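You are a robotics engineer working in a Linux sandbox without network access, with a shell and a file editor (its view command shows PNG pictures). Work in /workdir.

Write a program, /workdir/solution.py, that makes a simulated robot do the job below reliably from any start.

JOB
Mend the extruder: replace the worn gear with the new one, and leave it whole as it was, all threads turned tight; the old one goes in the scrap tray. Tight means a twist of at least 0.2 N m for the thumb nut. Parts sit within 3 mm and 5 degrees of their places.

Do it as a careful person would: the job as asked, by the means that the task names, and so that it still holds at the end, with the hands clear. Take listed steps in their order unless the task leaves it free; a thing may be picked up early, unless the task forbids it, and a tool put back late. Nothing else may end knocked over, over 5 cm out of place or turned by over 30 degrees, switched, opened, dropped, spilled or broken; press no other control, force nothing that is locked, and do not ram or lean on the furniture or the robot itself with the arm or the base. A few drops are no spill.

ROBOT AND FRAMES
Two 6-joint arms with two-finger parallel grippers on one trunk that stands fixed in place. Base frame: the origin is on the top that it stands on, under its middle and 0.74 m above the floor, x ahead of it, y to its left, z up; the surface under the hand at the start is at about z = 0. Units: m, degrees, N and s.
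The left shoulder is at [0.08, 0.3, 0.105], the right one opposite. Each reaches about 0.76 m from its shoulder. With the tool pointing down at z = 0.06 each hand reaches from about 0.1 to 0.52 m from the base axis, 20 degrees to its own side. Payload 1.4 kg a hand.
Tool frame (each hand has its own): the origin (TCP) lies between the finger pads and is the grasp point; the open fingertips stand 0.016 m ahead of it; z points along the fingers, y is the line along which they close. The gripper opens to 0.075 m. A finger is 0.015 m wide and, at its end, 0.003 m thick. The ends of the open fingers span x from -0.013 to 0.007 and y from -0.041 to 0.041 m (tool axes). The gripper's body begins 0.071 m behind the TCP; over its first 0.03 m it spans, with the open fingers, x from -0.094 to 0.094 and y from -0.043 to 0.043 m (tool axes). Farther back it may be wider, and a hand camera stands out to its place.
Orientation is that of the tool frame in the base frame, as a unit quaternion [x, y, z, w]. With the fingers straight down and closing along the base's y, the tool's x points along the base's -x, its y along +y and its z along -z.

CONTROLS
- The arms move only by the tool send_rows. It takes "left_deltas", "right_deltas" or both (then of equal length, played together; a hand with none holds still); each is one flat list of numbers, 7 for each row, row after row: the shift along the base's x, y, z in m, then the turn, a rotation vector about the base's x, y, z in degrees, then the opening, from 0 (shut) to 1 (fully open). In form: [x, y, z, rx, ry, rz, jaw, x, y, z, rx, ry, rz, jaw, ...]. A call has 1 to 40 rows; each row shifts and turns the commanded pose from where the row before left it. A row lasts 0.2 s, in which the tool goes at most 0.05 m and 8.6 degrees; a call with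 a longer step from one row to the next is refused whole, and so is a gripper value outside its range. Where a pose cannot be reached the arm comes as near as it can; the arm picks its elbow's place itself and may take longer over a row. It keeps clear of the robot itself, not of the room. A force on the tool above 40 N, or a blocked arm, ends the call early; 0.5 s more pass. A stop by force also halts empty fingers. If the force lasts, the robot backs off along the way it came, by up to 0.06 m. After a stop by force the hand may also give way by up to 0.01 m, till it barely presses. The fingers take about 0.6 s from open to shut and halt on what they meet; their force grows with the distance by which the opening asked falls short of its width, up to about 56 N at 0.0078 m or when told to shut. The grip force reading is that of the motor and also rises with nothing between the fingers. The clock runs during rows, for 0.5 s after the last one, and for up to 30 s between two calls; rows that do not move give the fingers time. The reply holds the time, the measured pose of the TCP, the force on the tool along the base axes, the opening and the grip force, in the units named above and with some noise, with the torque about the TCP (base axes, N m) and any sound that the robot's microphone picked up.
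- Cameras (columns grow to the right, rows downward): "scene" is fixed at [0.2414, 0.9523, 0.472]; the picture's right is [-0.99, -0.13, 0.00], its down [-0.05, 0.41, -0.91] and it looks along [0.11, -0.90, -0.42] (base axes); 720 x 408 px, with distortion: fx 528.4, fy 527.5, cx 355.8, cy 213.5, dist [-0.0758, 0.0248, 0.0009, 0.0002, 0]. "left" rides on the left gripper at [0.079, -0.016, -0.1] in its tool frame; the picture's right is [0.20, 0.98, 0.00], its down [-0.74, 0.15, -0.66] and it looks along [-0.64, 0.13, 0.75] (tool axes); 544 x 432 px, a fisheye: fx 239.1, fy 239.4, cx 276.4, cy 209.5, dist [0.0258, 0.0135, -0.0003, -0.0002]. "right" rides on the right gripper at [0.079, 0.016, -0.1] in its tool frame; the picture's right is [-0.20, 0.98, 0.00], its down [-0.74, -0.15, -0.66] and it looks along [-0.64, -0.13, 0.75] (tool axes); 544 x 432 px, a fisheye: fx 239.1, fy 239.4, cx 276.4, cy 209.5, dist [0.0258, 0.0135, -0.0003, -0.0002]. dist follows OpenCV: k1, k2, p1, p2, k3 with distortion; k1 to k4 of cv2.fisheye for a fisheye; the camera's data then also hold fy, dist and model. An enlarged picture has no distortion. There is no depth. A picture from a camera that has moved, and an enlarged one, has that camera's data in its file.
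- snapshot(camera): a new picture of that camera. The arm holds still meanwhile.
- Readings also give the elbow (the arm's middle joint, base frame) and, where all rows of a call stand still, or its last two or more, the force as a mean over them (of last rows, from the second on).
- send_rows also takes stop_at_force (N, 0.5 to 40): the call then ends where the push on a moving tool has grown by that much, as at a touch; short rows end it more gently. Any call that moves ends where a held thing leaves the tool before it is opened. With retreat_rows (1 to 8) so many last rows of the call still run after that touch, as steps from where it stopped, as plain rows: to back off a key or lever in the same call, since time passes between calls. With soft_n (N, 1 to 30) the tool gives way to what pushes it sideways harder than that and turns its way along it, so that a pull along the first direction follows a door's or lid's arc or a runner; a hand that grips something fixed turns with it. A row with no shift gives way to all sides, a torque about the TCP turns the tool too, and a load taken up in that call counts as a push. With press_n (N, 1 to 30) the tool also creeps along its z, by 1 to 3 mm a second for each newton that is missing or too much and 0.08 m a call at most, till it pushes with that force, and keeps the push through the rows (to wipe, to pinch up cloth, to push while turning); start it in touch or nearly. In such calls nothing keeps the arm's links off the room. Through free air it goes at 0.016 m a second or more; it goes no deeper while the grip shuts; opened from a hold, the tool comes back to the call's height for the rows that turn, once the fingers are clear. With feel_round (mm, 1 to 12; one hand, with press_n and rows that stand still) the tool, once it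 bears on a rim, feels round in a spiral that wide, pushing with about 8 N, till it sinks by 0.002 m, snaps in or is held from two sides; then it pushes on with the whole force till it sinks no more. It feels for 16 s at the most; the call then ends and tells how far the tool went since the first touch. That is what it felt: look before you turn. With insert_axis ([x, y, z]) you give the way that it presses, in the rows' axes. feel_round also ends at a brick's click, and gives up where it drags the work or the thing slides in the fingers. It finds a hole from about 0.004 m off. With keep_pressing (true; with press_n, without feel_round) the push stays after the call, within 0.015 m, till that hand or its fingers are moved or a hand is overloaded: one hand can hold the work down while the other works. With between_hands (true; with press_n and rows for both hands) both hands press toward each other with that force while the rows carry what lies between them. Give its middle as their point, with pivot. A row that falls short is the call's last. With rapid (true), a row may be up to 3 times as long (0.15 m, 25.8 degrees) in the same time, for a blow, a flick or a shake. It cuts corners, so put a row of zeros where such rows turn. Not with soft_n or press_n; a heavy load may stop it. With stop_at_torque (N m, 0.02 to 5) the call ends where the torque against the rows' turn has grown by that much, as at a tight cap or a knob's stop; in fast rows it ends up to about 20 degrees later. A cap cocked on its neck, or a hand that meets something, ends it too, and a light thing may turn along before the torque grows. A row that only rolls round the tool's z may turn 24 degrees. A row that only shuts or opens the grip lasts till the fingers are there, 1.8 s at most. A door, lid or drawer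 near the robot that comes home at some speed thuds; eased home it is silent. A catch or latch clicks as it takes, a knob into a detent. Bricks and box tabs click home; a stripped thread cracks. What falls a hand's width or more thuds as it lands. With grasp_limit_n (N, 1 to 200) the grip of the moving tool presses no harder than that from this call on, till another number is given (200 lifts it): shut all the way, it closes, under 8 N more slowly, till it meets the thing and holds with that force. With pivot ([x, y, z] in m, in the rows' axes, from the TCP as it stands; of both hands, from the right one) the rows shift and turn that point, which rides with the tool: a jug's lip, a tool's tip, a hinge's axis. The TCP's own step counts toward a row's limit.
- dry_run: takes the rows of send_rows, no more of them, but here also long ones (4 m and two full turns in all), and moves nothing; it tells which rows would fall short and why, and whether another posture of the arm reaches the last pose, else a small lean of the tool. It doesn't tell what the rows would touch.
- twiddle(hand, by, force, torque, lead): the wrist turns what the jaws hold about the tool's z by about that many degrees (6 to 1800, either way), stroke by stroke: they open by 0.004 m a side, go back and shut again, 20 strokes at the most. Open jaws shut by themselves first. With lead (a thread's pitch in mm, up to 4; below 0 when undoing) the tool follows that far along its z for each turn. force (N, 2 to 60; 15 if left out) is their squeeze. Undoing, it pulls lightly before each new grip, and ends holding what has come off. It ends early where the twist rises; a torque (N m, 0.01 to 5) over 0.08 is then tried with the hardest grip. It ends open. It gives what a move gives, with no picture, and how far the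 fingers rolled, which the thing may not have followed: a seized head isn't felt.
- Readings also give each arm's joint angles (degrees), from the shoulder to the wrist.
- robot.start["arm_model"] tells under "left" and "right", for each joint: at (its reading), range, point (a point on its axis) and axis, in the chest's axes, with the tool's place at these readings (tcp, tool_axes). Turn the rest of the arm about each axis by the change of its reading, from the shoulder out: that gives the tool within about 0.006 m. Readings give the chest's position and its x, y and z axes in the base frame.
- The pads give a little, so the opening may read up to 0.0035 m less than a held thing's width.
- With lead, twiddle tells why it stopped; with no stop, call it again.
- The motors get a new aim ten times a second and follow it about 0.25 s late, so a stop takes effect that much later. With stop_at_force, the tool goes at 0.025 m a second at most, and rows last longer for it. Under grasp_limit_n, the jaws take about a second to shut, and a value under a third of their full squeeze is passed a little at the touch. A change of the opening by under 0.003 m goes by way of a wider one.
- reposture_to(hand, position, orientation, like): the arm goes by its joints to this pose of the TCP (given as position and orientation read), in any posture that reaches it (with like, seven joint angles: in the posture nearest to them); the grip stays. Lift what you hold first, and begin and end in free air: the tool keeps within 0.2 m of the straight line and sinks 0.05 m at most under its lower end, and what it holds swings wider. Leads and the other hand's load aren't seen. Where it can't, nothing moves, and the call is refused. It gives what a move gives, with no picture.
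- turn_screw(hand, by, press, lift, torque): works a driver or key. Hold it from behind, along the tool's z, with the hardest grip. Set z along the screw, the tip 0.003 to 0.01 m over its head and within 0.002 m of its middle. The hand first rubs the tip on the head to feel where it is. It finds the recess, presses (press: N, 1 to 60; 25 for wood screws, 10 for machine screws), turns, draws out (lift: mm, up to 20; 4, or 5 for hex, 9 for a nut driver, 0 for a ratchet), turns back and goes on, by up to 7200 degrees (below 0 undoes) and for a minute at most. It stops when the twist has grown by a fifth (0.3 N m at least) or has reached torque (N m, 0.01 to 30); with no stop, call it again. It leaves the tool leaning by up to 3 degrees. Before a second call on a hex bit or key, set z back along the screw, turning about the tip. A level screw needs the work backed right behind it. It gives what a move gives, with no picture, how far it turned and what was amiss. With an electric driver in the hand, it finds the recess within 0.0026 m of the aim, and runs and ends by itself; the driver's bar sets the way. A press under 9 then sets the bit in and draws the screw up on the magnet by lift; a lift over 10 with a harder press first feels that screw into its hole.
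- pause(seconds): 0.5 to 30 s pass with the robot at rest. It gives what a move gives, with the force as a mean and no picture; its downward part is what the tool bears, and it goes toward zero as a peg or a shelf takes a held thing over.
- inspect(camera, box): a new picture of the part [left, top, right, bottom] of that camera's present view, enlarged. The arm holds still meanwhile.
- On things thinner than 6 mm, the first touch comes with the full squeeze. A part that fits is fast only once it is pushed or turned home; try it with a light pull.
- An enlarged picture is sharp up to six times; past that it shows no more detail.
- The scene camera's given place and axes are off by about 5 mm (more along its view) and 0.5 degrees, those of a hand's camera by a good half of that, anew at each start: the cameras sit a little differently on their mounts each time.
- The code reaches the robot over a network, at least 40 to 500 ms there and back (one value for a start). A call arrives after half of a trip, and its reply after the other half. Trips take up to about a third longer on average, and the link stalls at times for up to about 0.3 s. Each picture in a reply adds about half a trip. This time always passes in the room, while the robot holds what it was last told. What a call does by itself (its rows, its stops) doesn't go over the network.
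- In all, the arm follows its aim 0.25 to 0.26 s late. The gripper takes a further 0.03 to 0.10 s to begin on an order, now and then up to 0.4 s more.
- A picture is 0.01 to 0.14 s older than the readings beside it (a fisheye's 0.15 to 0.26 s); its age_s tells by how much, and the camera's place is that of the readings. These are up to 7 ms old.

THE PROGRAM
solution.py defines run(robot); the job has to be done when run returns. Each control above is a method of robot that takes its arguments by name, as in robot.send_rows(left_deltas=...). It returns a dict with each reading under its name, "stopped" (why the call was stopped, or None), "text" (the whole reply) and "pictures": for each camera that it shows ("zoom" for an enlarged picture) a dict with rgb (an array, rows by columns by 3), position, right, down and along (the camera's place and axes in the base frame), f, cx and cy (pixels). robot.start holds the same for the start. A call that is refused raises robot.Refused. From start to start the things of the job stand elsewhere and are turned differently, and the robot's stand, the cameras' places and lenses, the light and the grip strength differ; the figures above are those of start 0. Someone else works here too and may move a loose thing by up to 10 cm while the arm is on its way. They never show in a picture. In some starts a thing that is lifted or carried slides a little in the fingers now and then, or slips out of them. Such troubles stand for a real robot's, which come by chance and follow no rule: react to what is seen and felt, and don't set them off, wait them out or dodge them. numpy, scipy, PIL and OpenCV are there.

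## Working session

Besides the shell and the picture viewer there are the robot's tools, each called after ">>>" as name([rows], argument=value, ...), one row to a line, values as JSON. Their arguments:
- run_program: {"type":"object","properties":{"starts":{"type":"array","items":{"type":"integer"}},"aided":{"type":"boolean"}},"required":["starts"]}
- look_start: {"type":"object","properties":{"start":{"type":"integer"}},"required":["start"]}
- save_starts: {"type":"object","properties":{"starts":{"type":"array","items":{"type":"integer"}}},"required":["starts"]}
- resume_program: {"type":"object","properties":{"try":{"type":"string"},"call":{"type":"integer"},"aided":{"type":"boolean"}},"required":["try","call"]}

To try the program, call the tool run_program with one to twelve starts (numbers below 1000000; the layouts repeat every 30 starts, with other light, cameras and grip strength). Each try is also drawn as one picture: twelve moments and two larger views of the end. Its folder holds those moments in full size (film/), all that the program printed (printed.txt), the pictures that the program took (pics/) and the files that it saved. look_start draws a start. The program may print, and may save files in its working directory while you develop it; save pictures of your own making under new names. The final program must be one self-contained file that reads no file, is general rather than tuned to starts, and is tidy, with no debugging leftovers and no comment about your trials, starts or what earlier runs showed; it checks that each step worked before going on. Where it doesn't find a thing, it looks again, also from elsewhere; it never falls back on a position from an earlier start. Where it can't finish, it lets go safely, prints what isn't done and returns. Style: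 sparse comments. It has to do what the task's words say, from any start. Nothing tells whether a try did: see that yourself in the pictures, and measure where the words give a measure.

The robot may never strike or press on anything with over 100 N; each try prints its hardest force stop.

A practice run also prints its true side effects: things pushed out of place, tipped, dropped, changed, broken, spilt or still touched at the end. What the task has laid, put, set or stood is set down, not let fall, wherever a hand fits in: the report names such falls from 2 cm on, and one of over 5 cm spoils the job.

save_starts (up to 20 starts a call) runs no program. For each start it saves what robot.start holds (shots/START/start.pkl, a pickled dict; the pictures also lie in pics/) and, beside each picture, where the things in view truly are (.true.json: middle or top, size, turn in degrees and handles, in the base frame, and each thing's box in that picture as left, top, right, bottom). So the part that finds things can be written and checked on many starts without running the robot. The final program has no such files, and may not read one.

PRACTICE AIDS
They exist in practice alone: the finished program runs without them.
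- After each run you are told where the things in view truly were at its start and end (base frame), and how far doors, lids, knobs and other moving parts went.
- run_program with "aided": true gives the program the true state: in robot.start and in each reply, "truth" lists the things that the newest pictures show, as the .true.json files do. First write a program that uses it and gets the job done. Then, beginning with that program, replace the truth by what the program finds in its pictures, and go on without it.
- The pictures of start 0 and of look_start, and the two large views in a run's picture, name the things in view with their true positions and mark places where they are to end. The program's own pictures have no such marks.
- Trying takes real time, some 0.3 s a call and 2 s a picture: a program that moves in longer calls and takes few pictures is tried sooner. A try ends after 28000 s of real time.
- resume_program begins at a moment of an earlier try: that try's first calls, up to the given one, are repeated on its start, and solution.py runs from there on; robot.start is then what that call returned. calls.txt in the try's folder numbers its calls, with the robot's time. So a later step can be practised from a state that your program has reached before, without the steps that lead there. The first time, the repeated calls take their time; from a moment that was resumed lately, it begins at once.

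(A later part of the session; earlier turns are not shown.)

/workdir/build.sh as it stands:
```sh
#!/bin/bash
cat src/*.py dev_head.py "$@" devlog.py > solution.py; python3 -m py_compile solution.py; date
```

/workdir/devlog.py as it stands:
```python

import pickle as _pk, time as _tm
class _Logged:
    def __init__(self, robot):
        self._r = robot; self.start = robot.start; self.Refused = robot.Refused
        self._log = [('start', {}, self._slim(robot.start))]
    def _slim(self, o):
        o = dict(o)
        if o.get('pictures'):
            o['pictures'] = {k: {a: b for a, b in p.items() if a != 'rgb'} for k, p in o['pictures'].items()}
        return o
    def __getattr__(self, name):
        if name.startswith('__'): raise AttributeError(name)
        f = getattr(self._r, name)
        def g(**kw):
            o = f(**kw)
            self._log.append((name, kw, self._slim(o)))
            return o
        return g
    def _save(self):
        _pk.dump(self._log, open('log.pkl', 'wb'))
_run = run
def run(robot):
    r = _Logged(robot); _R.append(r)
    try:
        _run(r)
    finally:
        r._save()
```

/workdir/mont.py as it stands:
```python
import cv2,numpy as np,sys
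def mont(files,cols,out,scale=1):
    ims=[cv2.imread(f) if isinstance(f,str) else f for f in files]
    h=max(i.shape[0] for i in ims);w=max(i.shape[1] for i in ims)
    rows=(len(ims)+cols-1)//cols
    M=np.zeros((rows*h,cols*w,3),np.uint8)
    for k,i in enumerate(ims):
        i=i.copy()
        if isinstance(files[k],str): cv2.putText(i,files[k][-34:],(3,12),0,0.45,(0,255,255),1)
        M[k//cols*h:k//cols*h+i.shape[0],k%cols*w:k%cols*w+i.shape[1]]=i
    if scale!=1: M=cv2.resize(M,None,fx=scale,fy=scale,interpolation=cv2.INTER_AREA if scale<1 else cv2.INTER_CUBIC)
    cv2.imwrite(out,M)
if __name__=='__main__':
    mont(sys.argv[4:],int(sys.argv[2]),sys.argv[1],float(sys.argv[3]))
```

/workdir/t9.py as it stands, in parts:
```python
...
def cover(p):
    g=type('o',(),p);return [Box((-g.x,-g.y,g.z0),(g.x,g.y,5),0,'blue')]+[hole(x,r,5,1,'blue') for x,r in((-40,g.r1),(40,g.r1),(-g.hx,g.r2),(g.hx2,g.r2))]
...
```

>>> resume_program(try="009_start17", call=158, aided=true)

```text
start 17: the program crashed; ended at 364 s after 0 calls; force stops 0; side effects: none; picture: runs/010_start17/film.png
truly, at the start (base frame, m): idler bearing middle [0.273, 0.061, 0.049], turned -135.0 degrees; new gear middle [0.161, 0.077, 0.011], turned 6.0 degrees; extruder cover middle [0.283, 0.071, 0.066], turned -135.0 degrees; thumb nut middle [0.311, 0.099, 0.079], turned -135.0 degrees; thumb nut middle [0.255, 0.042, 0.079], turned -135.0 degrees; worn gear middle [0.291, 0.079, 0.049], turned -135.0 degrees; scrap tray top [0.46, 0.205, 0.004], turned -135.0 degrees; scrap tray middle [0.46, 0.205, 0.015], turned -135.0 degrees; filament reel middle [0.219, -0.502, 0.033], turned -135.0 degrees; leaflet middle [0.559, -0.062, 0.133], turned -125.0 degrees
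truly, at the end (base frame, m): idler bearing middle [0.273, 0.061, 0.049], turned -135.0 degrees; new gear middle [0.161, 0.077, 0.011], turned 6.0 degrees; extruder cover middle [0.17, 0.184, 0.005], turned -135.0 degrees; thumb nut middle [0.234, 0.149, 0.008], turned 73.0 degrees; thumb nut middle [0.191, 0.108, 0.008], turned -135.0 degrees; worn gear middle [0.458, 0.205, 0.015], turned -15.0 degrees; scrap tray top [0.46, 0.205, 0.004], turned -135.0 degrees; filament reel middle [0.219, -0.502, 0.033], turned -135.0 degrees; scrap tray middle [0.46, 0.205, 0.015], turned -135.0 degrees; leaflet middle [0.559, -0.062, 0.133], turned -125.0 degrees
Traceback (most recent call last):
  File "solution.py", line 1202, in run
    _run(r)
    ~~~~^^^
  File "solution.py", line 1148, in run
    j=Repair(robot);dev_restore(j,STATE);arm=j.arm;E=j.extruder
  File "solution.py", line 739, in __init__
    self.arms = [Arm(robot, side) for side in ('left', 'right')]
                 ~~~^^^^^^^^^^^^^
  File "solution.py", line 548, in __init__
    self.lens = Picture(start['pictures'][side])
                        ~~~~~~~~~~~~~~~~~^^^^^^
KeyError: 'left'
```

```bash
cd /workdir && python3 - <<'EOF'
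s=open('devlog.py').read()
s=s.replace("        self._log = [('start'","        if 'left' not in self.start['pictures']:\n            self.start['pictures'] = {c: robot.snapshot(camera=c)['pictures'][c] for c in ('scene', 'left', 'right')}\n        self._log = [('start'")
open('devlog.py','w').write(s)
EOF
./build.sh ex6.py
```

```text
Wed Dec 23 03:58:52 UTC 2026
```

>>> resume_program(try="009_start17", call=158, aided=true)

```text
start 17: the program ran to its end; ended at 959 s after 352 calls; force stops 0; side effects: none; picture: runs/011_start17/film.png
truly, at the start (base frame, m): idler bearing middle [0.273, 0.061, 0.049], turned -135.0 degrees; new gear middle [0.161, 0.077, 0.011], turned 6.0 degrees; extruder cover middle [0.283, 0.071, 0.066], turned -135.0 degrees; thumb nut middle [0.311, 0.099, 0.079], turned -135.0 degrees; thumb nut middle [0.255, 0.042, 0.079], turned -135.0 degrees; worn gear middle [0.291, 0.079, 0.049], turned -135.0 degrees; scrap tray top [0.46, 0.205, 0.004], turned -135.0 degrees; scrap tray middle [0.46, 0.205, 0.015], turned -135.0 degrees; filament reel middle [0.219, -0.502, 0.033], turned -135.0 degrees; leaflet middle [0.559, -0.062, 0.133], turned -125.0 degrees
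truly, at the end (base frame, m): idler bearing middle [0.273, 0.061, 0.049], turned -135.0 degrees; new gear middle [0.291, 0.079, 0.049], turned -29.0 degrees; extruder cover middle [0.282, 0.071, 0.066], turned -135.0 degrees; thumb nut middle [0.311, 0.099, 0.079], turned 43.0 degrees; thumb nut middle [0.255, 0.042, 0.079], turned 49.0 degrees; worn gear middle [0.458, 0.205, 0.015], turned -15.0 degrees; scrap tray top [0.46, 0.205, 0.004], turned -135.0 degrees; filament reel middle [0.219, -0.502, 0.033], turned -135.0 degrees; scrap tray middle [0.46, 0.205, 0.015], turned -135.0 degrees; leaflet middle [0.559, -0.062, 0.133], turned -125.0 degrees
76 -0.34 0.26 0.63] []
[322] turn 1 -134 0.0258 51.6 [ 2.5 -1.7  0.2] [-0.18 -0.06  0.06] [-0.26 -0.87 -1.88 -0.16 0.38 1.48] []
[323] turn 1 -144 0.0258 52.4 [ 1.9 -0.6 -2.8] [-0.19 -0.09  0.09] [-0.32 -0.81 -1.69 -0.12 0.52 1.17] []
[324] turn 1 -154 0.0258 52.1 [ 0.3 -1.2  0.7] [-0.27 -0.08  0.05] [-0.03 -0.57 -1.80 -0.03 0.67 1.19] []
[325] turn 1 -164 0.0258 51.7 [ 1.9 -2.9 -0.2] [0.08 0.04 0.02] [0.72 0.07 -1.94 -0.05 0.63 0.61] []
[328] turn 2 56 0.0256 52.1 [-2.8  1.  -0.3] [-0.07 -0.06  0.07] [0.64 0.93 -1.28 0.26 -0.07 0.65] []
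[329] turn 2 46 0.0256 51.7 [-2.   2.4 -0.6] [-0.16 -0.05  0.08] [1.18 0.95 -1.05 0.23 -0.14 0.79] []
[330] turn 2 36 0.0256 52.6 [-1.6  3.9  0.2] [-0.07  0.04  0.05] [0.73 0.17 -0.82 0.24 -0.20 0.88] []
[331] turn 2 26 0.0254 52.3 [-1.   1.   0.8] [0.22 0.25 0.1 ] [0.64 0.41 -1.00 0.15 -0.28 1.35] []
[332] turn 2 16 0.0254 52.1 [-2.5  4.2 -0.2] [-0.17  0.03  0.09] [0.91 -0.24 -0.81 0.21 0.05 0.95] []
[333] turn 2 6 0.0254 52.1 [-2.3  3.4  0.2] [-0.16 -0.03  0.26] [0.94 -0.22 -1.10 0.21 -0.04 1.69] []
[334] turn 2 3 0.0254 51.9 [ 2.4 -1.3  0.9] [-0.06  0.06  0.23] [0.79 -0.48 -0.74 0.16 -0.23 2.02] []
[335] turn 2 0 0.0254 52.2 [-0.6  3.6 -0.1] [0.08 0.21 0.27] [0.64 -0.46 -1.13 0.38 -0.33 2.25] []
[336] turn 2 -3 0.0252 51.8 [-0.3  2.1 -0.1] [0.09 0.11 0.32] [0.71 -0.38 -1.00 0.23 -0.45 2.65] []
[337] turn 2 -6 0.0252 51.9 [-2.1  4.1  0.1] [0.03 0.17 0.3 ] [0.51 -0.75 -0.82 0.32 -0.35 2.64] []
[338] turn 2 -9 0.0252 52.3 [-2.9  2.7  0.2] [0.06 0.08 0.34] [0.92 -0.49 -0.95 0.20 -0.32 2.90] []
[339] turn 2 -12 0.0252 51.2 [-0.8  2.5 -0.6] [0.1  0.13 0.39] [0.62 -0.57 -0.88 0.16 -0.41 3.35] []
[340] turn 2 -15 0.0252 51.6 [-2.9  4.7 -0.6] [-0.23 -0.11  0.42] [1.14 -0.94 -0.60 0.34 -0.38 2.96] []
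[341] turn 2 -18 0.0252 52.2 [-3.3  2.7 -0.6] [ 0.18 -0.01  0.38] [1.49 -0.87 -0.71 0.23 -0.17 3.41] []
[342] turn 2 -21 0.0252 51.6 [-2.3  2.4 -0.2] [0.2  0.1  0.46] [1.36 -0.80 -0.76 0.23 -0.19 3.62] []
[343] turn 2 -24 0.0252 52.0 [-1.7  5.2 -0.2] [-0.16  0.21  0.64] [1.28 -0.97 -0.81 0.16 -0.26 3.77] []
[344] turn 2 -27 0.0252 51.8 [-2.1  4.  -0.8] [-0.33  0.07  0.6 ] [1.31 -1.19 -0.73 0.21 -0.18 3.73] []
[345] turn 2 -30 0.0252 52.3 [-1.2  5.  -0.8] [-0.25  0.02  0.61] [1.23 -1.24 -0.96 0.28 -0.25 3.92] []
[346] turn 2 -33 0.0252 52.0 [-3.7  6.5 -0.9] [-0.24 -0.16  0.72] [1.07 -1.40 -0.98 0.22 -0.34 4.25] []
[349] learn [0.92 -0.41 0.51 -0.40 -0.38 -0.30] -> [0.17 -0.08 0.09 -0.18 -0.19 -0.19] sd [0.13 0.12 0.14 0.12 0.12 0.11]
```

```bash
cd /workdir; grep -v "turn \|truth" runs/011_start17/printed.txt | sed 's/ sd \[.*//' | cut -c1-150 | head -190
```

```text
[1] travel 2 22 0.021 of 0.020
[3] measure new gear 0.87 143 tone 0.95 [-1.19 0.17 0.13 0.20 0.35 -0.00]
[3] learn [-0.00 0.00 0.13 0.24 0.32 -0.00] -> [0.04 -0.00 0.04 0.23 0.28 -0.00]
[4] steer [0.21 -0.49 1.27 0.01 0.29 -0.03] [0.6 0.7 1.3]
[6] gripped 0.0234 [-0.31 -1.63 0.84 -0.21 0.23 -0.07] [1.1 1.1 0.7]
[8] held new gear 0.94 99 [1.01 -0.09 0.27 -0.41 0.10 0.00]
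[8] travel 2 18 0.012 of 0.011
[10] held new gear 0.94 99 [-0.01 -0.04 -0.06 0.04 0.08 0.00]
[11] learn [-0.32 -0.11 -0.13 -0.07 0.24 -0.14] -> [-0.04 -0.01 -0.05 -0.03 0.13 -0.07]
[12] steer [0.08 -0.77 -0.67 -0.15 0.13 0.06] [-0.3 -1.2  0.6]
[13] steer [-0.85 0.57 -0.58 -0.06 0.27 -0.01] [ 1.5 -1.6  0.6]
[14] steer [-0.28 0.29 0.84 -0.02 -0.04 -0.02] [ 1.1 -2.6  1.7]
[15] held new gear 0.93 98 [-0.25 -0.04 0.47 0.04 -0.23 0.00]
[16] learn [0.54 0.25 0.19 0.10 0.04 -0.13] -> [0.07 0.03 0.03 0.05 0.03 -0.07]
[17] steer [0.69 -0.83 -0.50 0.18 -0.10 -0.13] [ 1.2 -1.6 -0.3]
[18] lower -0.4 [0.38 -0.73 -0.24 0.15 -0.12 -0.13] [ 1.6 -1.5 -0.2]
[19] lower -2.2 [0.10 -0.03 -0.34 0.18 -0.10 -0.13] [ 2.2 -2.6  1.1]
[20] lower -4.1 [0.01 0.06 -0.69 0.18 -0.10 -0.13] [ 1.9 -0.8  0.9]
[21] lower -6.0 [-0.12 -0.34 -0.53 0.11 -0.13 -0.10] [0.  0.7 0.8]
[22] held new gear 0.94 99 [-0.08 0.05 0.16 0.03 -0.02 -0.00]
[23] lower 20.0 [-0.09 -0.07 -0.14 0.08 -0.15 -0.07] [ 0.7  0.1 -0.1]
[24] lower 18.0 [-0.20 -0.60 0.10 0.16 -0.12 -0.10] [0.  0.5 1.8]
[25] lower 16.0 [-0.04 -0.62 0.43 0.18 -0.10 -0.10] [0.3 1.3 0.3]
[26] lower 14.0 [-0.49 -0.45 -0.61 0.21 -0.08 -0.10] [ 1.3 -1.6  1.2]
[27] lower 12.0 [-0.03 -0.37 -0.48 0.25 0.02 0.01] [-0.9 -0.2  0.7]
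[28] lower 10.0 [-0.37 -0.82 -0.85 0.18 -0.01 -0.13] [-0.2 -0.1  1.4]
[29] lower 8.0 [0.30 -0.03 0.27 0.24 0.02 0.04] [-1.1  0.2  0.8]
[30] lower 6.0 [0.02 -0.25 0.21 0.21 -0.08 0.01] [ 0.6 -0.4  0.4]
[31] lower 4.0 [-0.33 -0.80 0.53 0.18 -0.10 -0.13] [0.3 0.2 0.4]
[32] lower 2.0 [-0.28 -0.64 -0.16 0.25 0.02 -0.02] [ 2.6 -3.   0.9]
[33] lower 0.0 [-0.47 -0.58 0.27 0.21 -0.08 -0.13] [ 0.9 -0.9  2.4]
[34] lower -2.0 [0.01 -0.29 2.08 0.32 -0.04 0.01] [ 0.1 -1.5  4.3]
[38] learn [-0.85 -0.21 0.14 -0.12 0.22 0.06] -> [-0.16 -0.03 0.05 -0.06 0.11 0.04]
[39] measure new gear 0.89 125 tone 0.62 [0.09 -0.07 0.24 -0.29 -0.12 -0.00]
[39] seated [0.20 -0.27 0.33 -0.00 -0.16 0.01]
[40] travel 2 22 0.027 of 0.018
[42] measure cover 1.00 225 tone 0.94 [-0.22 0.14 0.11 0.19 0.01 0.32]
[42] learn [0.00 -0.00 0.11 -0.14 0.13 0.00] -> [0.00 0.01 0.04 -0.14 0.12 0.00]
[43] steer [0.99 0.34 -1.10 0.20 -0.28 -0.16] [-0.3 -0.6  1.2]
[45] gripped 0.0434 [1.93 0.37 -0.21 0.19 -0.28 -0.05] [-0.3  0.2 -1. ]
[47] held cover 0.99 181 [0.21 0.94 0.01 -0.11 0.01 0.03]
[47] travel 2 17 0.012 of 0.011
[49] held cover 0.99 180 [0.04 -0.02 -0.08 -0.11 -0.05 0.04]
[50] learn [-0.24 -0.06 -1.31 0.07 1.08 -0.02] -> [-0.13 -0.06 -1.05 0.05 0.86 -0.04]
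[51] steer [1.44 -0.19 0.25 0.20 0.22 -0.05] [ 0.1 -1.9  0.9]
[52] steer [0.01 0.17 -0.72 -0.06 -0.00 -0.13] [ 2.7 -2.6  1. ]
[53] steer [-0.21 0.07 0.25 -0.12 -0.12 -0.10] [ 0.9 -1.5 -0.1]
[54] held cover 0.98 178 [-0.04 -0.02 0.08 -0.01 0.05 0.01]
[55] learn [0.73 0.12 -0.99 -0.37 0.99 -0.19] -> [0.01 -0.05 -0.90 -0.34 0.79 -0.14]
[56] steer [0.09 -0.55 0.68 0.14 0.22 0.35] [-0.4  2.8 -1.4]
[57] lower -0.4 [-0.72 0.23 -0.46 0.24 0.27 0.35] [ 1.1 -0.3  0.7]
[58] lower -2.2 [-0.45 0.32 -0.30 0.20 0.34 0.38] [ 0.2 -0.2 -0.1]
[59] lower -4.1 [-0.33 0.23 -0.34 0.14 0.22 0.48] [-0.5  0.2  0.5]
[60] lower -6.0 [-0.73 0.30 -0.24 0.21 0.34 0.35] [0.8 0.  1.1]
[61] held cover 0.98 179 [-0.02 -0.00 0.02 0.03 0.02 -0.01]
[62] lower 13.1 [-0.35 0.58 0.21 0.20 0.34 0.48] [0.  1.1 1.2]
[63] lower 11.2 [-0.12 0.98 0.67 0.24 0.27 0.52] [-0.4 -0.5  0.6]
[64] lower 9.3 [-0.51 0.69 -0.10 0.14 0.22 0.48] [ 0.1 -0.8  0.2]
[65] lower 7.4 [-0.73 0.33 0.36 0.11 0.20 0.45] [0.3 0.4 0.8]
[66] lower 5.5 [-0.30 0.39 -0.11 0.14 0.22 0.48] [-0.5  0.9  1. ]
[67] lower 3.6 [-0.91 0.08 -0.12 0.19 0.12 0.35] [0.4 0.4 0.3]
[68] lower 1.7 [-0.73 0.61 -0.47 0.12 0.09 0.41] [ 1.8 -1.9  0.9]
[69] lower -0.2 [-0.40 0.85 1.02 0.09 0.07 0.44] [ 3.1 -3.7  4.3]
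[70] lower -2.1 [-0.75 0.57 2.40 0.07 0.05 0.41] [ 1.  -3.1  6.3]
[74] learn [0.33 -0.47 0.46 0.02 -0.61 -0.04] -> [0.08 -0.05 0.30 0.04 -0.37 -0.02]
[75] measure cover 0.94 204 tone 0.92 [0.18 -0.35 -0.00 0.06 0.25 -0.08]
[75] seated [-0.56 0.23 0.29 0.12 0.27 0.32]
[75] STATE cover
[76] travel 2 37 0.026 of 0.017
[78] measure thumb nut by the gear 0.84 131 tone 0.97 [-0.50 -0.74 -0.79 -0.24 0.37 0.00]
[78] learn [0.00 -0.00 -0.79 0.30 0.32 -0.00] -> [0.05 0.01 -0.31 0.30 0.29 0.00]
[79] steer [-0.37 1.06 -0.67 -0.07 -0.08 0.06] [ 0.5 -0.5  1.7]
[81] gripped 0.0258 [0.54 1.00 -1.56 -0.07 -0.08 0.14] [ 0.  -0.5  0.8]
[83] held thumb nut by the gear 0.89 89 [0.94 -0.33 0.40 0.04 0.33 -0.00]
[83] travel 2 16 0.012 of 0.011
[85] held thumb nut by the gear 0.86 86 [-0.05 -0.01 0.06 -0.01 0.06 0.00]
[86] learn [0.22 0.08 0.35 -0.04 0.21 0.38] -> [-0.00 -0.01 0.08 -0.04 0.08 0.19]
[87] steer [-0.33 0.73 -1.02 -0.37 -0.05 -0.14] [0.  0.8 0.6]
[88] steer [0.35 -0.16 -0.58 0.12 0.11 -0.22] [-1.3  0.8 -0.6]
[89] steer [0.83 -0.03 -1.39 0.18 -0.15 0.18] [ 2.  -1.9  1.6]
[90] held thumb nut by the gear 0.85 85 [-0.01 -0.00 0.01 0.01 0.00 0.00]
[91] learn [0.07 0.35 0.39 0.14 0.16 0.09] -> [-0.04 0.10 0.11 0.08 0.11 0.05]
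[92] steer [0.19 -0.21 -0.69 0.19 -0.06 0.14] [-0.9  0.  -1.2]
[93] lower -0.2 [0.95 -0.48 0.38 0.18 -0.09 0.14] [-2.1  1.4 -1. ]
[94] lower -2.0 [-0.03 -1.27 0.46 0.20 -0.06 -0.00] [ 2.4 -1.4  2.4]
[95] lower -3.7 [0.51 -0.80 1.68 0.18 -0.09 0.14] [ 0.8 -0.2  4. ]
[96] held thumb nut by the gear 0.88 88 [-0.02 -0.01 0.02 -0.05 0.01 -0.00]
[98] held thumb nut by the gear 0.86 86 [0.01 0.00 -0.01 0.00 -0.01 0.00]
[99] learn [-0.32 0.02 0.19 0.10 0.02 0.10] -> [-0.06 0.03 0.05 0.06 0.00 0.06]
[100] steer [-0.88 0.67 -0.06 0.05 -0.07 0.21] [ 4.  -2.8  1.9]
[101] steer [0.36 -0.30 1.07 -0.10 -0.23 0.10] [-0.5  0.  -0.4]
[102] steer [0.34 -0.13 -0.30 0.07 0.29 -0.24] [-1.1  0.4 -0.1]
[103] held thumb nut by the gear 0.87 87 [-0.00 -0.01 0.00 -0.03 -0.01 0.00]
[104] learn [-0.35 -0.10 -0.25 0.06 -0.01 0.11] -> [-0.04 -0.01 -0.07 0.04 -0.02 0.07]
[105] steer [0.33 0.23 -0.60 0.08 0.28 -0.29] [ 1.  -0.1  0.8]
[106] lower -0.2 [0.07 0.22 -0.20 0.06 0.25 -0.34] [ 1.1 -3.1  1.6]
[107] lower -2.0 [-0.58 -0.77 -0.89 0.07 0.10 0.06] [ 3.5 -1.9  1.3]
[108] lower -3.7 [-0.30 -0.42 0.20 0.05 0.07 0.09] [ 1.3 -0.2  0.3]
[109] lower -5.5 [0.35 -0.16 -0.02 0.20 0.07 0.15] [ 1.7 -0.1  2.7]
[110] lower -7.2 [-0.06 -0.54 1.53 0.13 -0.01 0.11] [ 4.7 -2.   7.4]
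[111] held thumb nut by the gear 0.88 88 [-0.06 0.00 0.01 0.08 0.71 -0.00]
thread starts at 0.0052936128069331345
[112] 4.6 [-1.6  0.7  4.7] [0.05 0.13 0.  ] [0.00 -0.35 -2.54 -0.33 0.36 0.23] None
[115] 4.0 [-3.3  3.4  0.2] [-0.18 -0.13  0.  ] [0.55 0.12 -0.41 -0.12 -0.54 0.29]
[116] held thumb nut by the gear 0.89 91 [-0.19 0.05 -0.24 -0.09 0.02 0.00]
[119] 3.3 [-2.   2.5  0.1] [-0.09 -0.08  0.02] [0.54 -0.33 -0.91 0.00 -0.22 0.67]
[120] held thumb nut by the gear 0.86 86 [-0.19 0.44 0.50 -0.00 0.01 0.00]
[123] 2.6 [ 1.5 -1.6  3.1] [-0.15  0.05  0.05] [0.37 -0.16 0.42 0.00 -0.53 0.56]
[124] held thumb nut by the gear 0.88 91 [-0.54 0.24 0.27 0.05 0.15 0.00]
[127] 2.0 [ 2.3 -2.2  1.6] [0.08 0.19 0.06] [0.41 -0.25 -0.55 -0.06 -0.31 0.22]
[128] held thumb nut by the gear 0.81 79 [-0.21 0.30 0.25 0.09 0.26 0.00]
[131] 1.3 [-2.8  4.6  0.1] [-0.12 -0.05  0.  ] [-0.04 -0.33 0.46 0.24 -0.59 0.07]
[132] held thumb nut by the gear 0.85 84 [0.23 0.21 0.25 -0.02 0.01 0.00]
[135] 0.7 [ 2.9 -2.1  1.7] [-0.2   0.11  0.03] [-0.05 -0.06 0.69 -0.21 -0.13 0.25]
[136] held thumb nut by the gear 0.85 84 [-0.39 -0.04 0.48 0.02 0.09 -0.00]
[136] STATE near1
[210] learn [1.25 -0.21 0.63 0.15 -0.09 -0.43] -> [0.28 -0.01 0.14 0.10 -0.09 -0.28]
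[211] travel 2 25 0.021 of 0.009
[214] measure thumb nut by the idler 0.87 135 tone 0.98 [-1.69 -0.37 -0.41 -0.15 0.54 -0.00]
[214] learn [0.00 -0.00 -0.41 -0.14 -0.54 -0.00] -> [-0.00 0.01 -0.23 -0.16 -0.52 -0.00]
[215] steer [-0.04 0.28 0.83 0.19 0.05 -0.12] [-0.8  0.5  1.2]
[217] gripped 0.0258 [-0.04 0.25 -0.12 0.12 0.04 -0.12] [-0.4  1.   0.5]
[219] held thumb nut by the idler 0.87 87 [0.81 -0.38 0.30 -0.27 -0.21 -0.00]
[219] travel 2 40 0.012 of 0.011
[222] held thumb nut by the idler 0.86 86 [-0.09 0.03 0.18 -0.01 0.02 -0.00]
[223] learn [-0.74 0.38 -0.56 0.14 -0.10 0.16] -> [-0.11 0.02 -0.31 0.09 -0.08 0.08]
[224] steer [0.42 0.56 -0.06 -0.16 -0.05 0.09] [-1.3  1.   0.4]
[225] steer [0.50 -0.17 0.19 -0.18 -0.08 0.09] [-0.1 -0.4  1.2]
[226] steer [-0.36 -0.00 0.27 0.30 0.02 -0.11] [1.2 0.9 0.5]
[227] held thumb nut by the idler 0.86 86 [-0.02 -0.00 0.02 -0.04 0.03 -0.00]
[228] learn [-0.66 -1.98 -5.36 0.54 -0.32 -0.04] -> [-0.57 -0.55 -2.51 0.41 -0.22 -0.01]
[229] steer [0.75 -1.12 -0.75 0.18 -0.03 0.09] [ 4.1 -4.   1.3]
[230] lower -0.2 [1.54 -0.63 -1.43 0.22 0.03 0.22] [-1.5  0.3 -0.7]
[231] lower -2.0 [1.54 -0.63 0.32 0.22 0.03 0.22] [-0.9  1.5 -0.8]
[232] lower -3.7 [1.20 -1.11 1.28 0.24 0.06 0.15] [ 1.7 -1.8  5. ]
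[233] lower -5.5 [0.41 -1.35 2.54 -0.08 -0.05 0.21] [0.9 0.  8.1]
[234] held thumb nut by the idler 0.89 90 [-0.11 -0.01 0.08 0.34 0.61 -0.00]
[236] held thumb nut by the idler 0.89 89 [0.00 0.02 -0.14 -0.16 0.61 0.00]
[237] learn [0.22 1.05 2.68 -0.09 0.05 0.05] -> [0.21 0.19 1.05 -0.12 0.04 0.03]
[238] steer [-0.71 -1.72 0.69 -0.26 0.09 -0.22] [-1.8  2.1 -2.1]
[239] steer [-1.05 -0.61 1.14 -0.18 0.29 -0.14] [ 0.6 -1.   0.1]
[240] steer [-0.87 0.89 0.02 0.04 -0.01 0.27] [ 1.5 -2.1  0.4]
[241] held thumb nut by the idler 0.84 84 [0.15 -0.02 -0.26 0.02 0.01 -0.00]
[242] learn [0.22 0.40 0.88 -0.09 0.14 -0.04] -> [0.09 0.07 0.39 -0.07 0.10 -0.03]
[243] steer [-1.04 0.97 0.66 -0.00 0.03 0.25] [-1.4  2.  -1.7]
[244] lower -0.2 [-0.05 0.39 0.61 -0.18 -0.11 0.28] [-0.6  0.5  1.2]
[245] lower -2.0 [0.70 0.58 1.05 -0.18 -0.11 0.37] [-0.1  0.4  1.4]
[246] lower -3.7 [0.74 0.05 0.74 -0.25 -0.26 0.33] [ 1.  -0.5  1.7]
[247] lower -5.5 [0.31 0.01 0.64 -0.20 -0.13 0.34] [ 2.6 -2.4  4.7]
[248] lower -7.2 [0.42 0.16 1.77 -0.25 -0.21 0.47] [ 0.2 -0.4  7.1]
[249] lower -9.0 [-0.12 -0.32 3.20 -0.31 -0.17 0.37] [ 3.5 -1.5 13.7]
[250] held thumb nut by the idler 0.89 90 [-0.13 -0.01 0.19 0.57 0.45 -0.00]
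thread starts at 0.005388006598102277
[251] 4.7 [-0.7 -1.9  6.8] [-0.2  -0.09  0.04] [2.40 0.45 -0.63 0.49 1.75 0.90] None
[254] 4.1 [ 1.1 -2.7  3.4] [0.   0.07 0.08] [0.44 -0.11 -0.78 0.08 0.17 0.94]
[255] held thumb nut by the idler 0.92 92 [-0.79 0.04 0.89 -0.11 -0.11 -0.00]
[258] 3.4 [ 2.2 -2.9  1.8] [0.07 0.1  0.01] [0.69 -0.15 -1.26 0.05 0.16 0.28]
[259] held thumb nut by the idler 0.93 93 [-0.81 0.13 1.23 -0.00 -0.07 0.00]
[262] 2.7 [ 0.4 -2.2 -0.2] [-0.01 -0.04  0.07] [0.70 -0.18 -1.10 0.23 0.26 0.72]
[263] held thumb nut by the idler 0.85 83 [-1.01 0.12 1.54 -0.14 0.00 -0.00]
[266] 2.1 [ 0.  -2.6  2.4] [0.03 0.11 0.07] [0.13 -0.20 -0.92 0.16 0.50 0.72]
[267] held thumb nut by the idler 0.91 88 [-1.08 0.05 1.23 -0.05 0.00 -0.00]
[270] 1.4 [-0.3 -0.9  0.7] [-0.15 -0.19  0.05] [0.94 -0.03 -0.49 0.03 0.38 0.79]
[271] held thumb nut by the idler 0.90 87 [-1.67 0.06 1.30 0.08 -0.13 0.00]
[274] 0.8 [ 2.4 -5.   2.4] [0.15 0.13 0.02] [0.35 -0.14 -0.30 -0.09 0.39 0.64]
[275] held thumb nut by the idler 0.86 84 [-1.13 0.10 1.47 -0.01 0.01 -0.00]
[275] STATE near0
[349] learn [0.92 -0.41 0.51 -0.40 -0.38 -0.30] -> [0.17 -0.08 0.09 -0.18 -0.19 -0.19]
```

```bash
cd /workdir && grep "turn " runs/011_start17/printed.txt | awk '{gsub(/[\[\]]/,"")} $1<222' | cut -c1-120 | tail -22; grep -v "turn \|truth\|steer\|learn" runs/011_start17/printed.txt | tail -32 | cut -c1-130
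```

```text
184 turn 1 -130 0.0258 31.0  3.4 -2.5  1.2 0.05 0.1  0.09 0.17 -0.35 1.40 -0.03 -0.29 0.58 
185 turn 1 -140 0.0258 30.8  1.5 -2.8  2.  0.14 0.1  0.03 0.15 -0.22 0.98 0.01 -0.23 0.14 
186 turn 1 -150 0.0258 30.8  2.  -3.2  1.4  0.06 -0.05  0.   1.18 0.56 1.02 0.03 -0.35 0.15 
189 turn 2 70 0.0258 30.2 -2.3  0.7 -0.4 0.08 0.14 0.02 0.50 0.43 1.38 -0.21 -0.25 0.62 
190 turn 2 60 0.0258 30.8 -1.8  0.6 -0.5 -0.11 -0.07  0.06 -0.06 -0.41 1.23 0.17 -0.19 0.32 
191 turn 2 50 0.0258 31.1 -2.   1.6  0.5 0.06 0.16 0.06 0.18 -0.29 1.28 0.02 -0.23 0.31 
192 turn 2 40 0.0256 30.2 -2.4  2.1 -0.1 -0.05 -0.02  0.08 -0.17 -0.44 1.28 -0.22 0.24 0.58 
193 turn 2 30 0.0256 30.7 -3.2  3.2 -0.4 -0.09 -0.06  0.15 -0.28 -0.58 1.37 0.15 0.16 0.98 
194 turn 2 20 0.0256 29.6 -0.8  1.  -0.1 -0.11 -0.18  0.22 -0.10 -0.46 1.51 0.31 0.32 1.37 
195 turn 2 17 0.0254 29.7 0.4 0.8 2.1 -0.17 -0.04  0.2  0.16 -0.46 1.31 0.08 -0.19 1.34 
196 turn 2 14 0.0254 28.7 -1.2  1.6  0.1 0.08 0.16 0.21 0.25 -0.18 1.39 0.04 -0.32 2.03 
197 turn 2 11 0.0254 29.0 -1.4  3.5 -0.1 -0.03  0.13  0.22 0.43 -0.42 1.47 0.21 -0.16 1.97 
198 turn 2 8 0.0256 29.8 -2.6  2.4 -0.3 0.   0.1  0.27 0.16 -0.54 1.40 0.45 -0.14 1.76 
199 turn 2 5 0.0256 28.9 -2.8  3.2 -0.6 0.19 0.09 0.28 0.37 -0.57 1.32 0.33 -0.05 2.01 
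200 turn 2 2 0.0254 29.9 1.8 0.  1.4 -0.2   0.09  0.36 0.23 -0.62 1.46 0.21 -0.42 2.34 
201 turn 2 -1 0.0254 29.4 -1.9  1.9  0.5 -0.22  0.01  0.38 0.43 -0.53 1.58 0.21 -0.40 2.50 
202 turn 2 -4 0.0256 29.3  0.1  1.9 -0.2 -0.06  0.13  0.44 0.42 -0.74 1.45 0.27 -0.20 2.70 
203 turn 2 -7 0.0256 29.0 -2.9  1.8  0.3 0.12 0.04 0.36 0.58 -0.75 1.70 0.36 -0.18 2.75 
204 turn 2 -10 0.0256 29.5 -1.   2.5 -0.1 -0.16  0.11  0.44 0.60 -0.91 1.79 0.40 -0.42 2.65 
205 turn 2 -13 0.0256 30.6 -1.5  1.8  0.5 0.05 0.05 0.43 1.20 -0.81 1.49 0.31 -0.10 2.77 
206 turn 2 -16 0.0258 31.3 -1.5  0.1  0.   0.29 -0.16  0.34 0.68 -0.72 1.51 0.09 -0.17 2.45 
207 turn 2 -19 0.0258 31.2 -3.1  3.9  0.2 -0.05  0.    0.36 1.01 -1.18 1.74 0.38 -0.33 2.45 
[219] travel 2 40 0.012 of 0.011
[222] held thumb nut by the idler 0.86 86 [-0.09 0.03 0.18 -0.01 0.02 -0.00]
[227] held thumb nut by the idler 0.86 86 [-0.02 -0.00 0.02 -0.04 0.03 -0.00]
[230] lower -0.2 [1.54 -0.63 -1.43 0.22 0.03 0.22] [-1.5  0.3 -0.7]
[231] lower -2.0 [1.54 -0.63 0.32 0.22 0.03 0.22] [-0.9  1.5 -0.8]
[232] lower -3.7 [1.20 -1.11 1.28 0.24 0.06 0.15] [ 1.7 -1.8  5. ]
[233] lower -5.5 [0.41 -1.35 2.54 -0.08 -0.05 0.21] [0.9 0.  8.1]
[234] held thumb nut by the idler 0.89 90 [-0.11 -0.01 0.08 0.34 0.61 -0.00]
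[236] held thumb nut by the idler 0.89 89 [0.00 0.02 -0.14 -0.16 0.61 0.00]
[241] held thumb nut by the idler 0.84 84 [0.15 -0.02 -0.26 0.02 0.01 -0.00]
[244] lower -0.2 [-0.05 0.39 0.61 -0.18 -0.11 0.28] [-0.6  0.5  1.2]
[245] lower -2.0 [0.70 0.58 1.05 -0.18 -0.11 0.37] [-0.1  0.4  1.4]
[246] lower -3.7 [0.74 0.05 0.74 -0.25 -0.26 0.33] [ 1.  -0.5  1.7]
[247] lower -5.5 [0.31 0.01 0.64 -0.20 -0.13 0.34] [ 2.6 -2.4  4.7]
[248] lower -7.2 [0.42 0.16 1.77 -0.25 -0.21 0.47] [ 0.2 -0.4  7.1]
[249] lower -9.0 [-0.12 -0.32 3.20 -0.31 -0.17 0.37] [ 3.5 -1.5 13.7]
[250] held thumb nut by the idler 0.89 90 [-0.13 -0.01 0.19 0.57 0.45 -0.00]
thread starts at 0.005388006598102277
[251] 4.7 [-0.7 -1.9  6.8] [-0.2  -0.09  0.04] [2.40 0.45 -0.63 0.49 1.75 0.90] None
[254] 4.1 [ 1.1 -2.7  3.4] [0.   0.07 0.08] [0.44 -0.11 -0.78 0.08 0.17 0.94]
[255] held thumb nut by the idler 0.92 92 [-0.79 0.04 0.89 -0.11 -0.11 -0.00]
[258] 3.4 [ 2.2 -2.9  1.8] [0.07 0.1  0.01] [0.69 -0.15 -1.26 0.05 0.16 0.28]
[259] held thumb nut by the idler 0.93 93 [-0.81 0.13 1.23 -0.00 -0.07 0.00]
[262] 2.7 [ 0.4 -2.2 -0.2] [-0.01 -0.04  0.07] [0.70 -0.18 -1.10 0.23 0.26 0.72]
[263] held thumb nut by the idler 0.85 83 [-1.01 0.12 1.54 -0.14 0.00 -0.00]
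[266] 2.1 [ 0.  -2.6  2.4] [0.03 0.11 0.07] [0.13 -0.20 -0.92 0.16 0.50 0.72]
[267] held thumb nut by the idler 0.91 88 [-1.08 0.05 1.23 -0.05 0.00 -0.00]
[270] 1.4 [-0.3 -0.9  0.7] [-0.15 -0.19  0.05] [0.94 -0.03 -0.49 0.03 0.38 0.79]
[271] held thumb nut by the idler 0.90 87 [-1.67 0.06 1.30 0.08 -0.13 0.00]
[274] 0.8 [ 2.4 -5.   2.4] [0.15 0.13 0.02] [0.35 -0.14 -0.30 -0.09 0.39 0.64]
[275] held thumb nut by the idler 0.86 84 [-1.13 0.10 1.47 -0.01 0.01 -0.00]
[275] STATE near0
```

```bash
cd /workdir && R=runs/011_start17 && python3 mont.py v/a.jpg 3 1.0 $R/f*_223_look.jpg $R/f*_228_look.jpg $R/f*_91_look.jpg $R/f*_55_look.jpg $R/f*_16_look.jpg $R/f*_15_held.jpg
```

```text
(no output)
```

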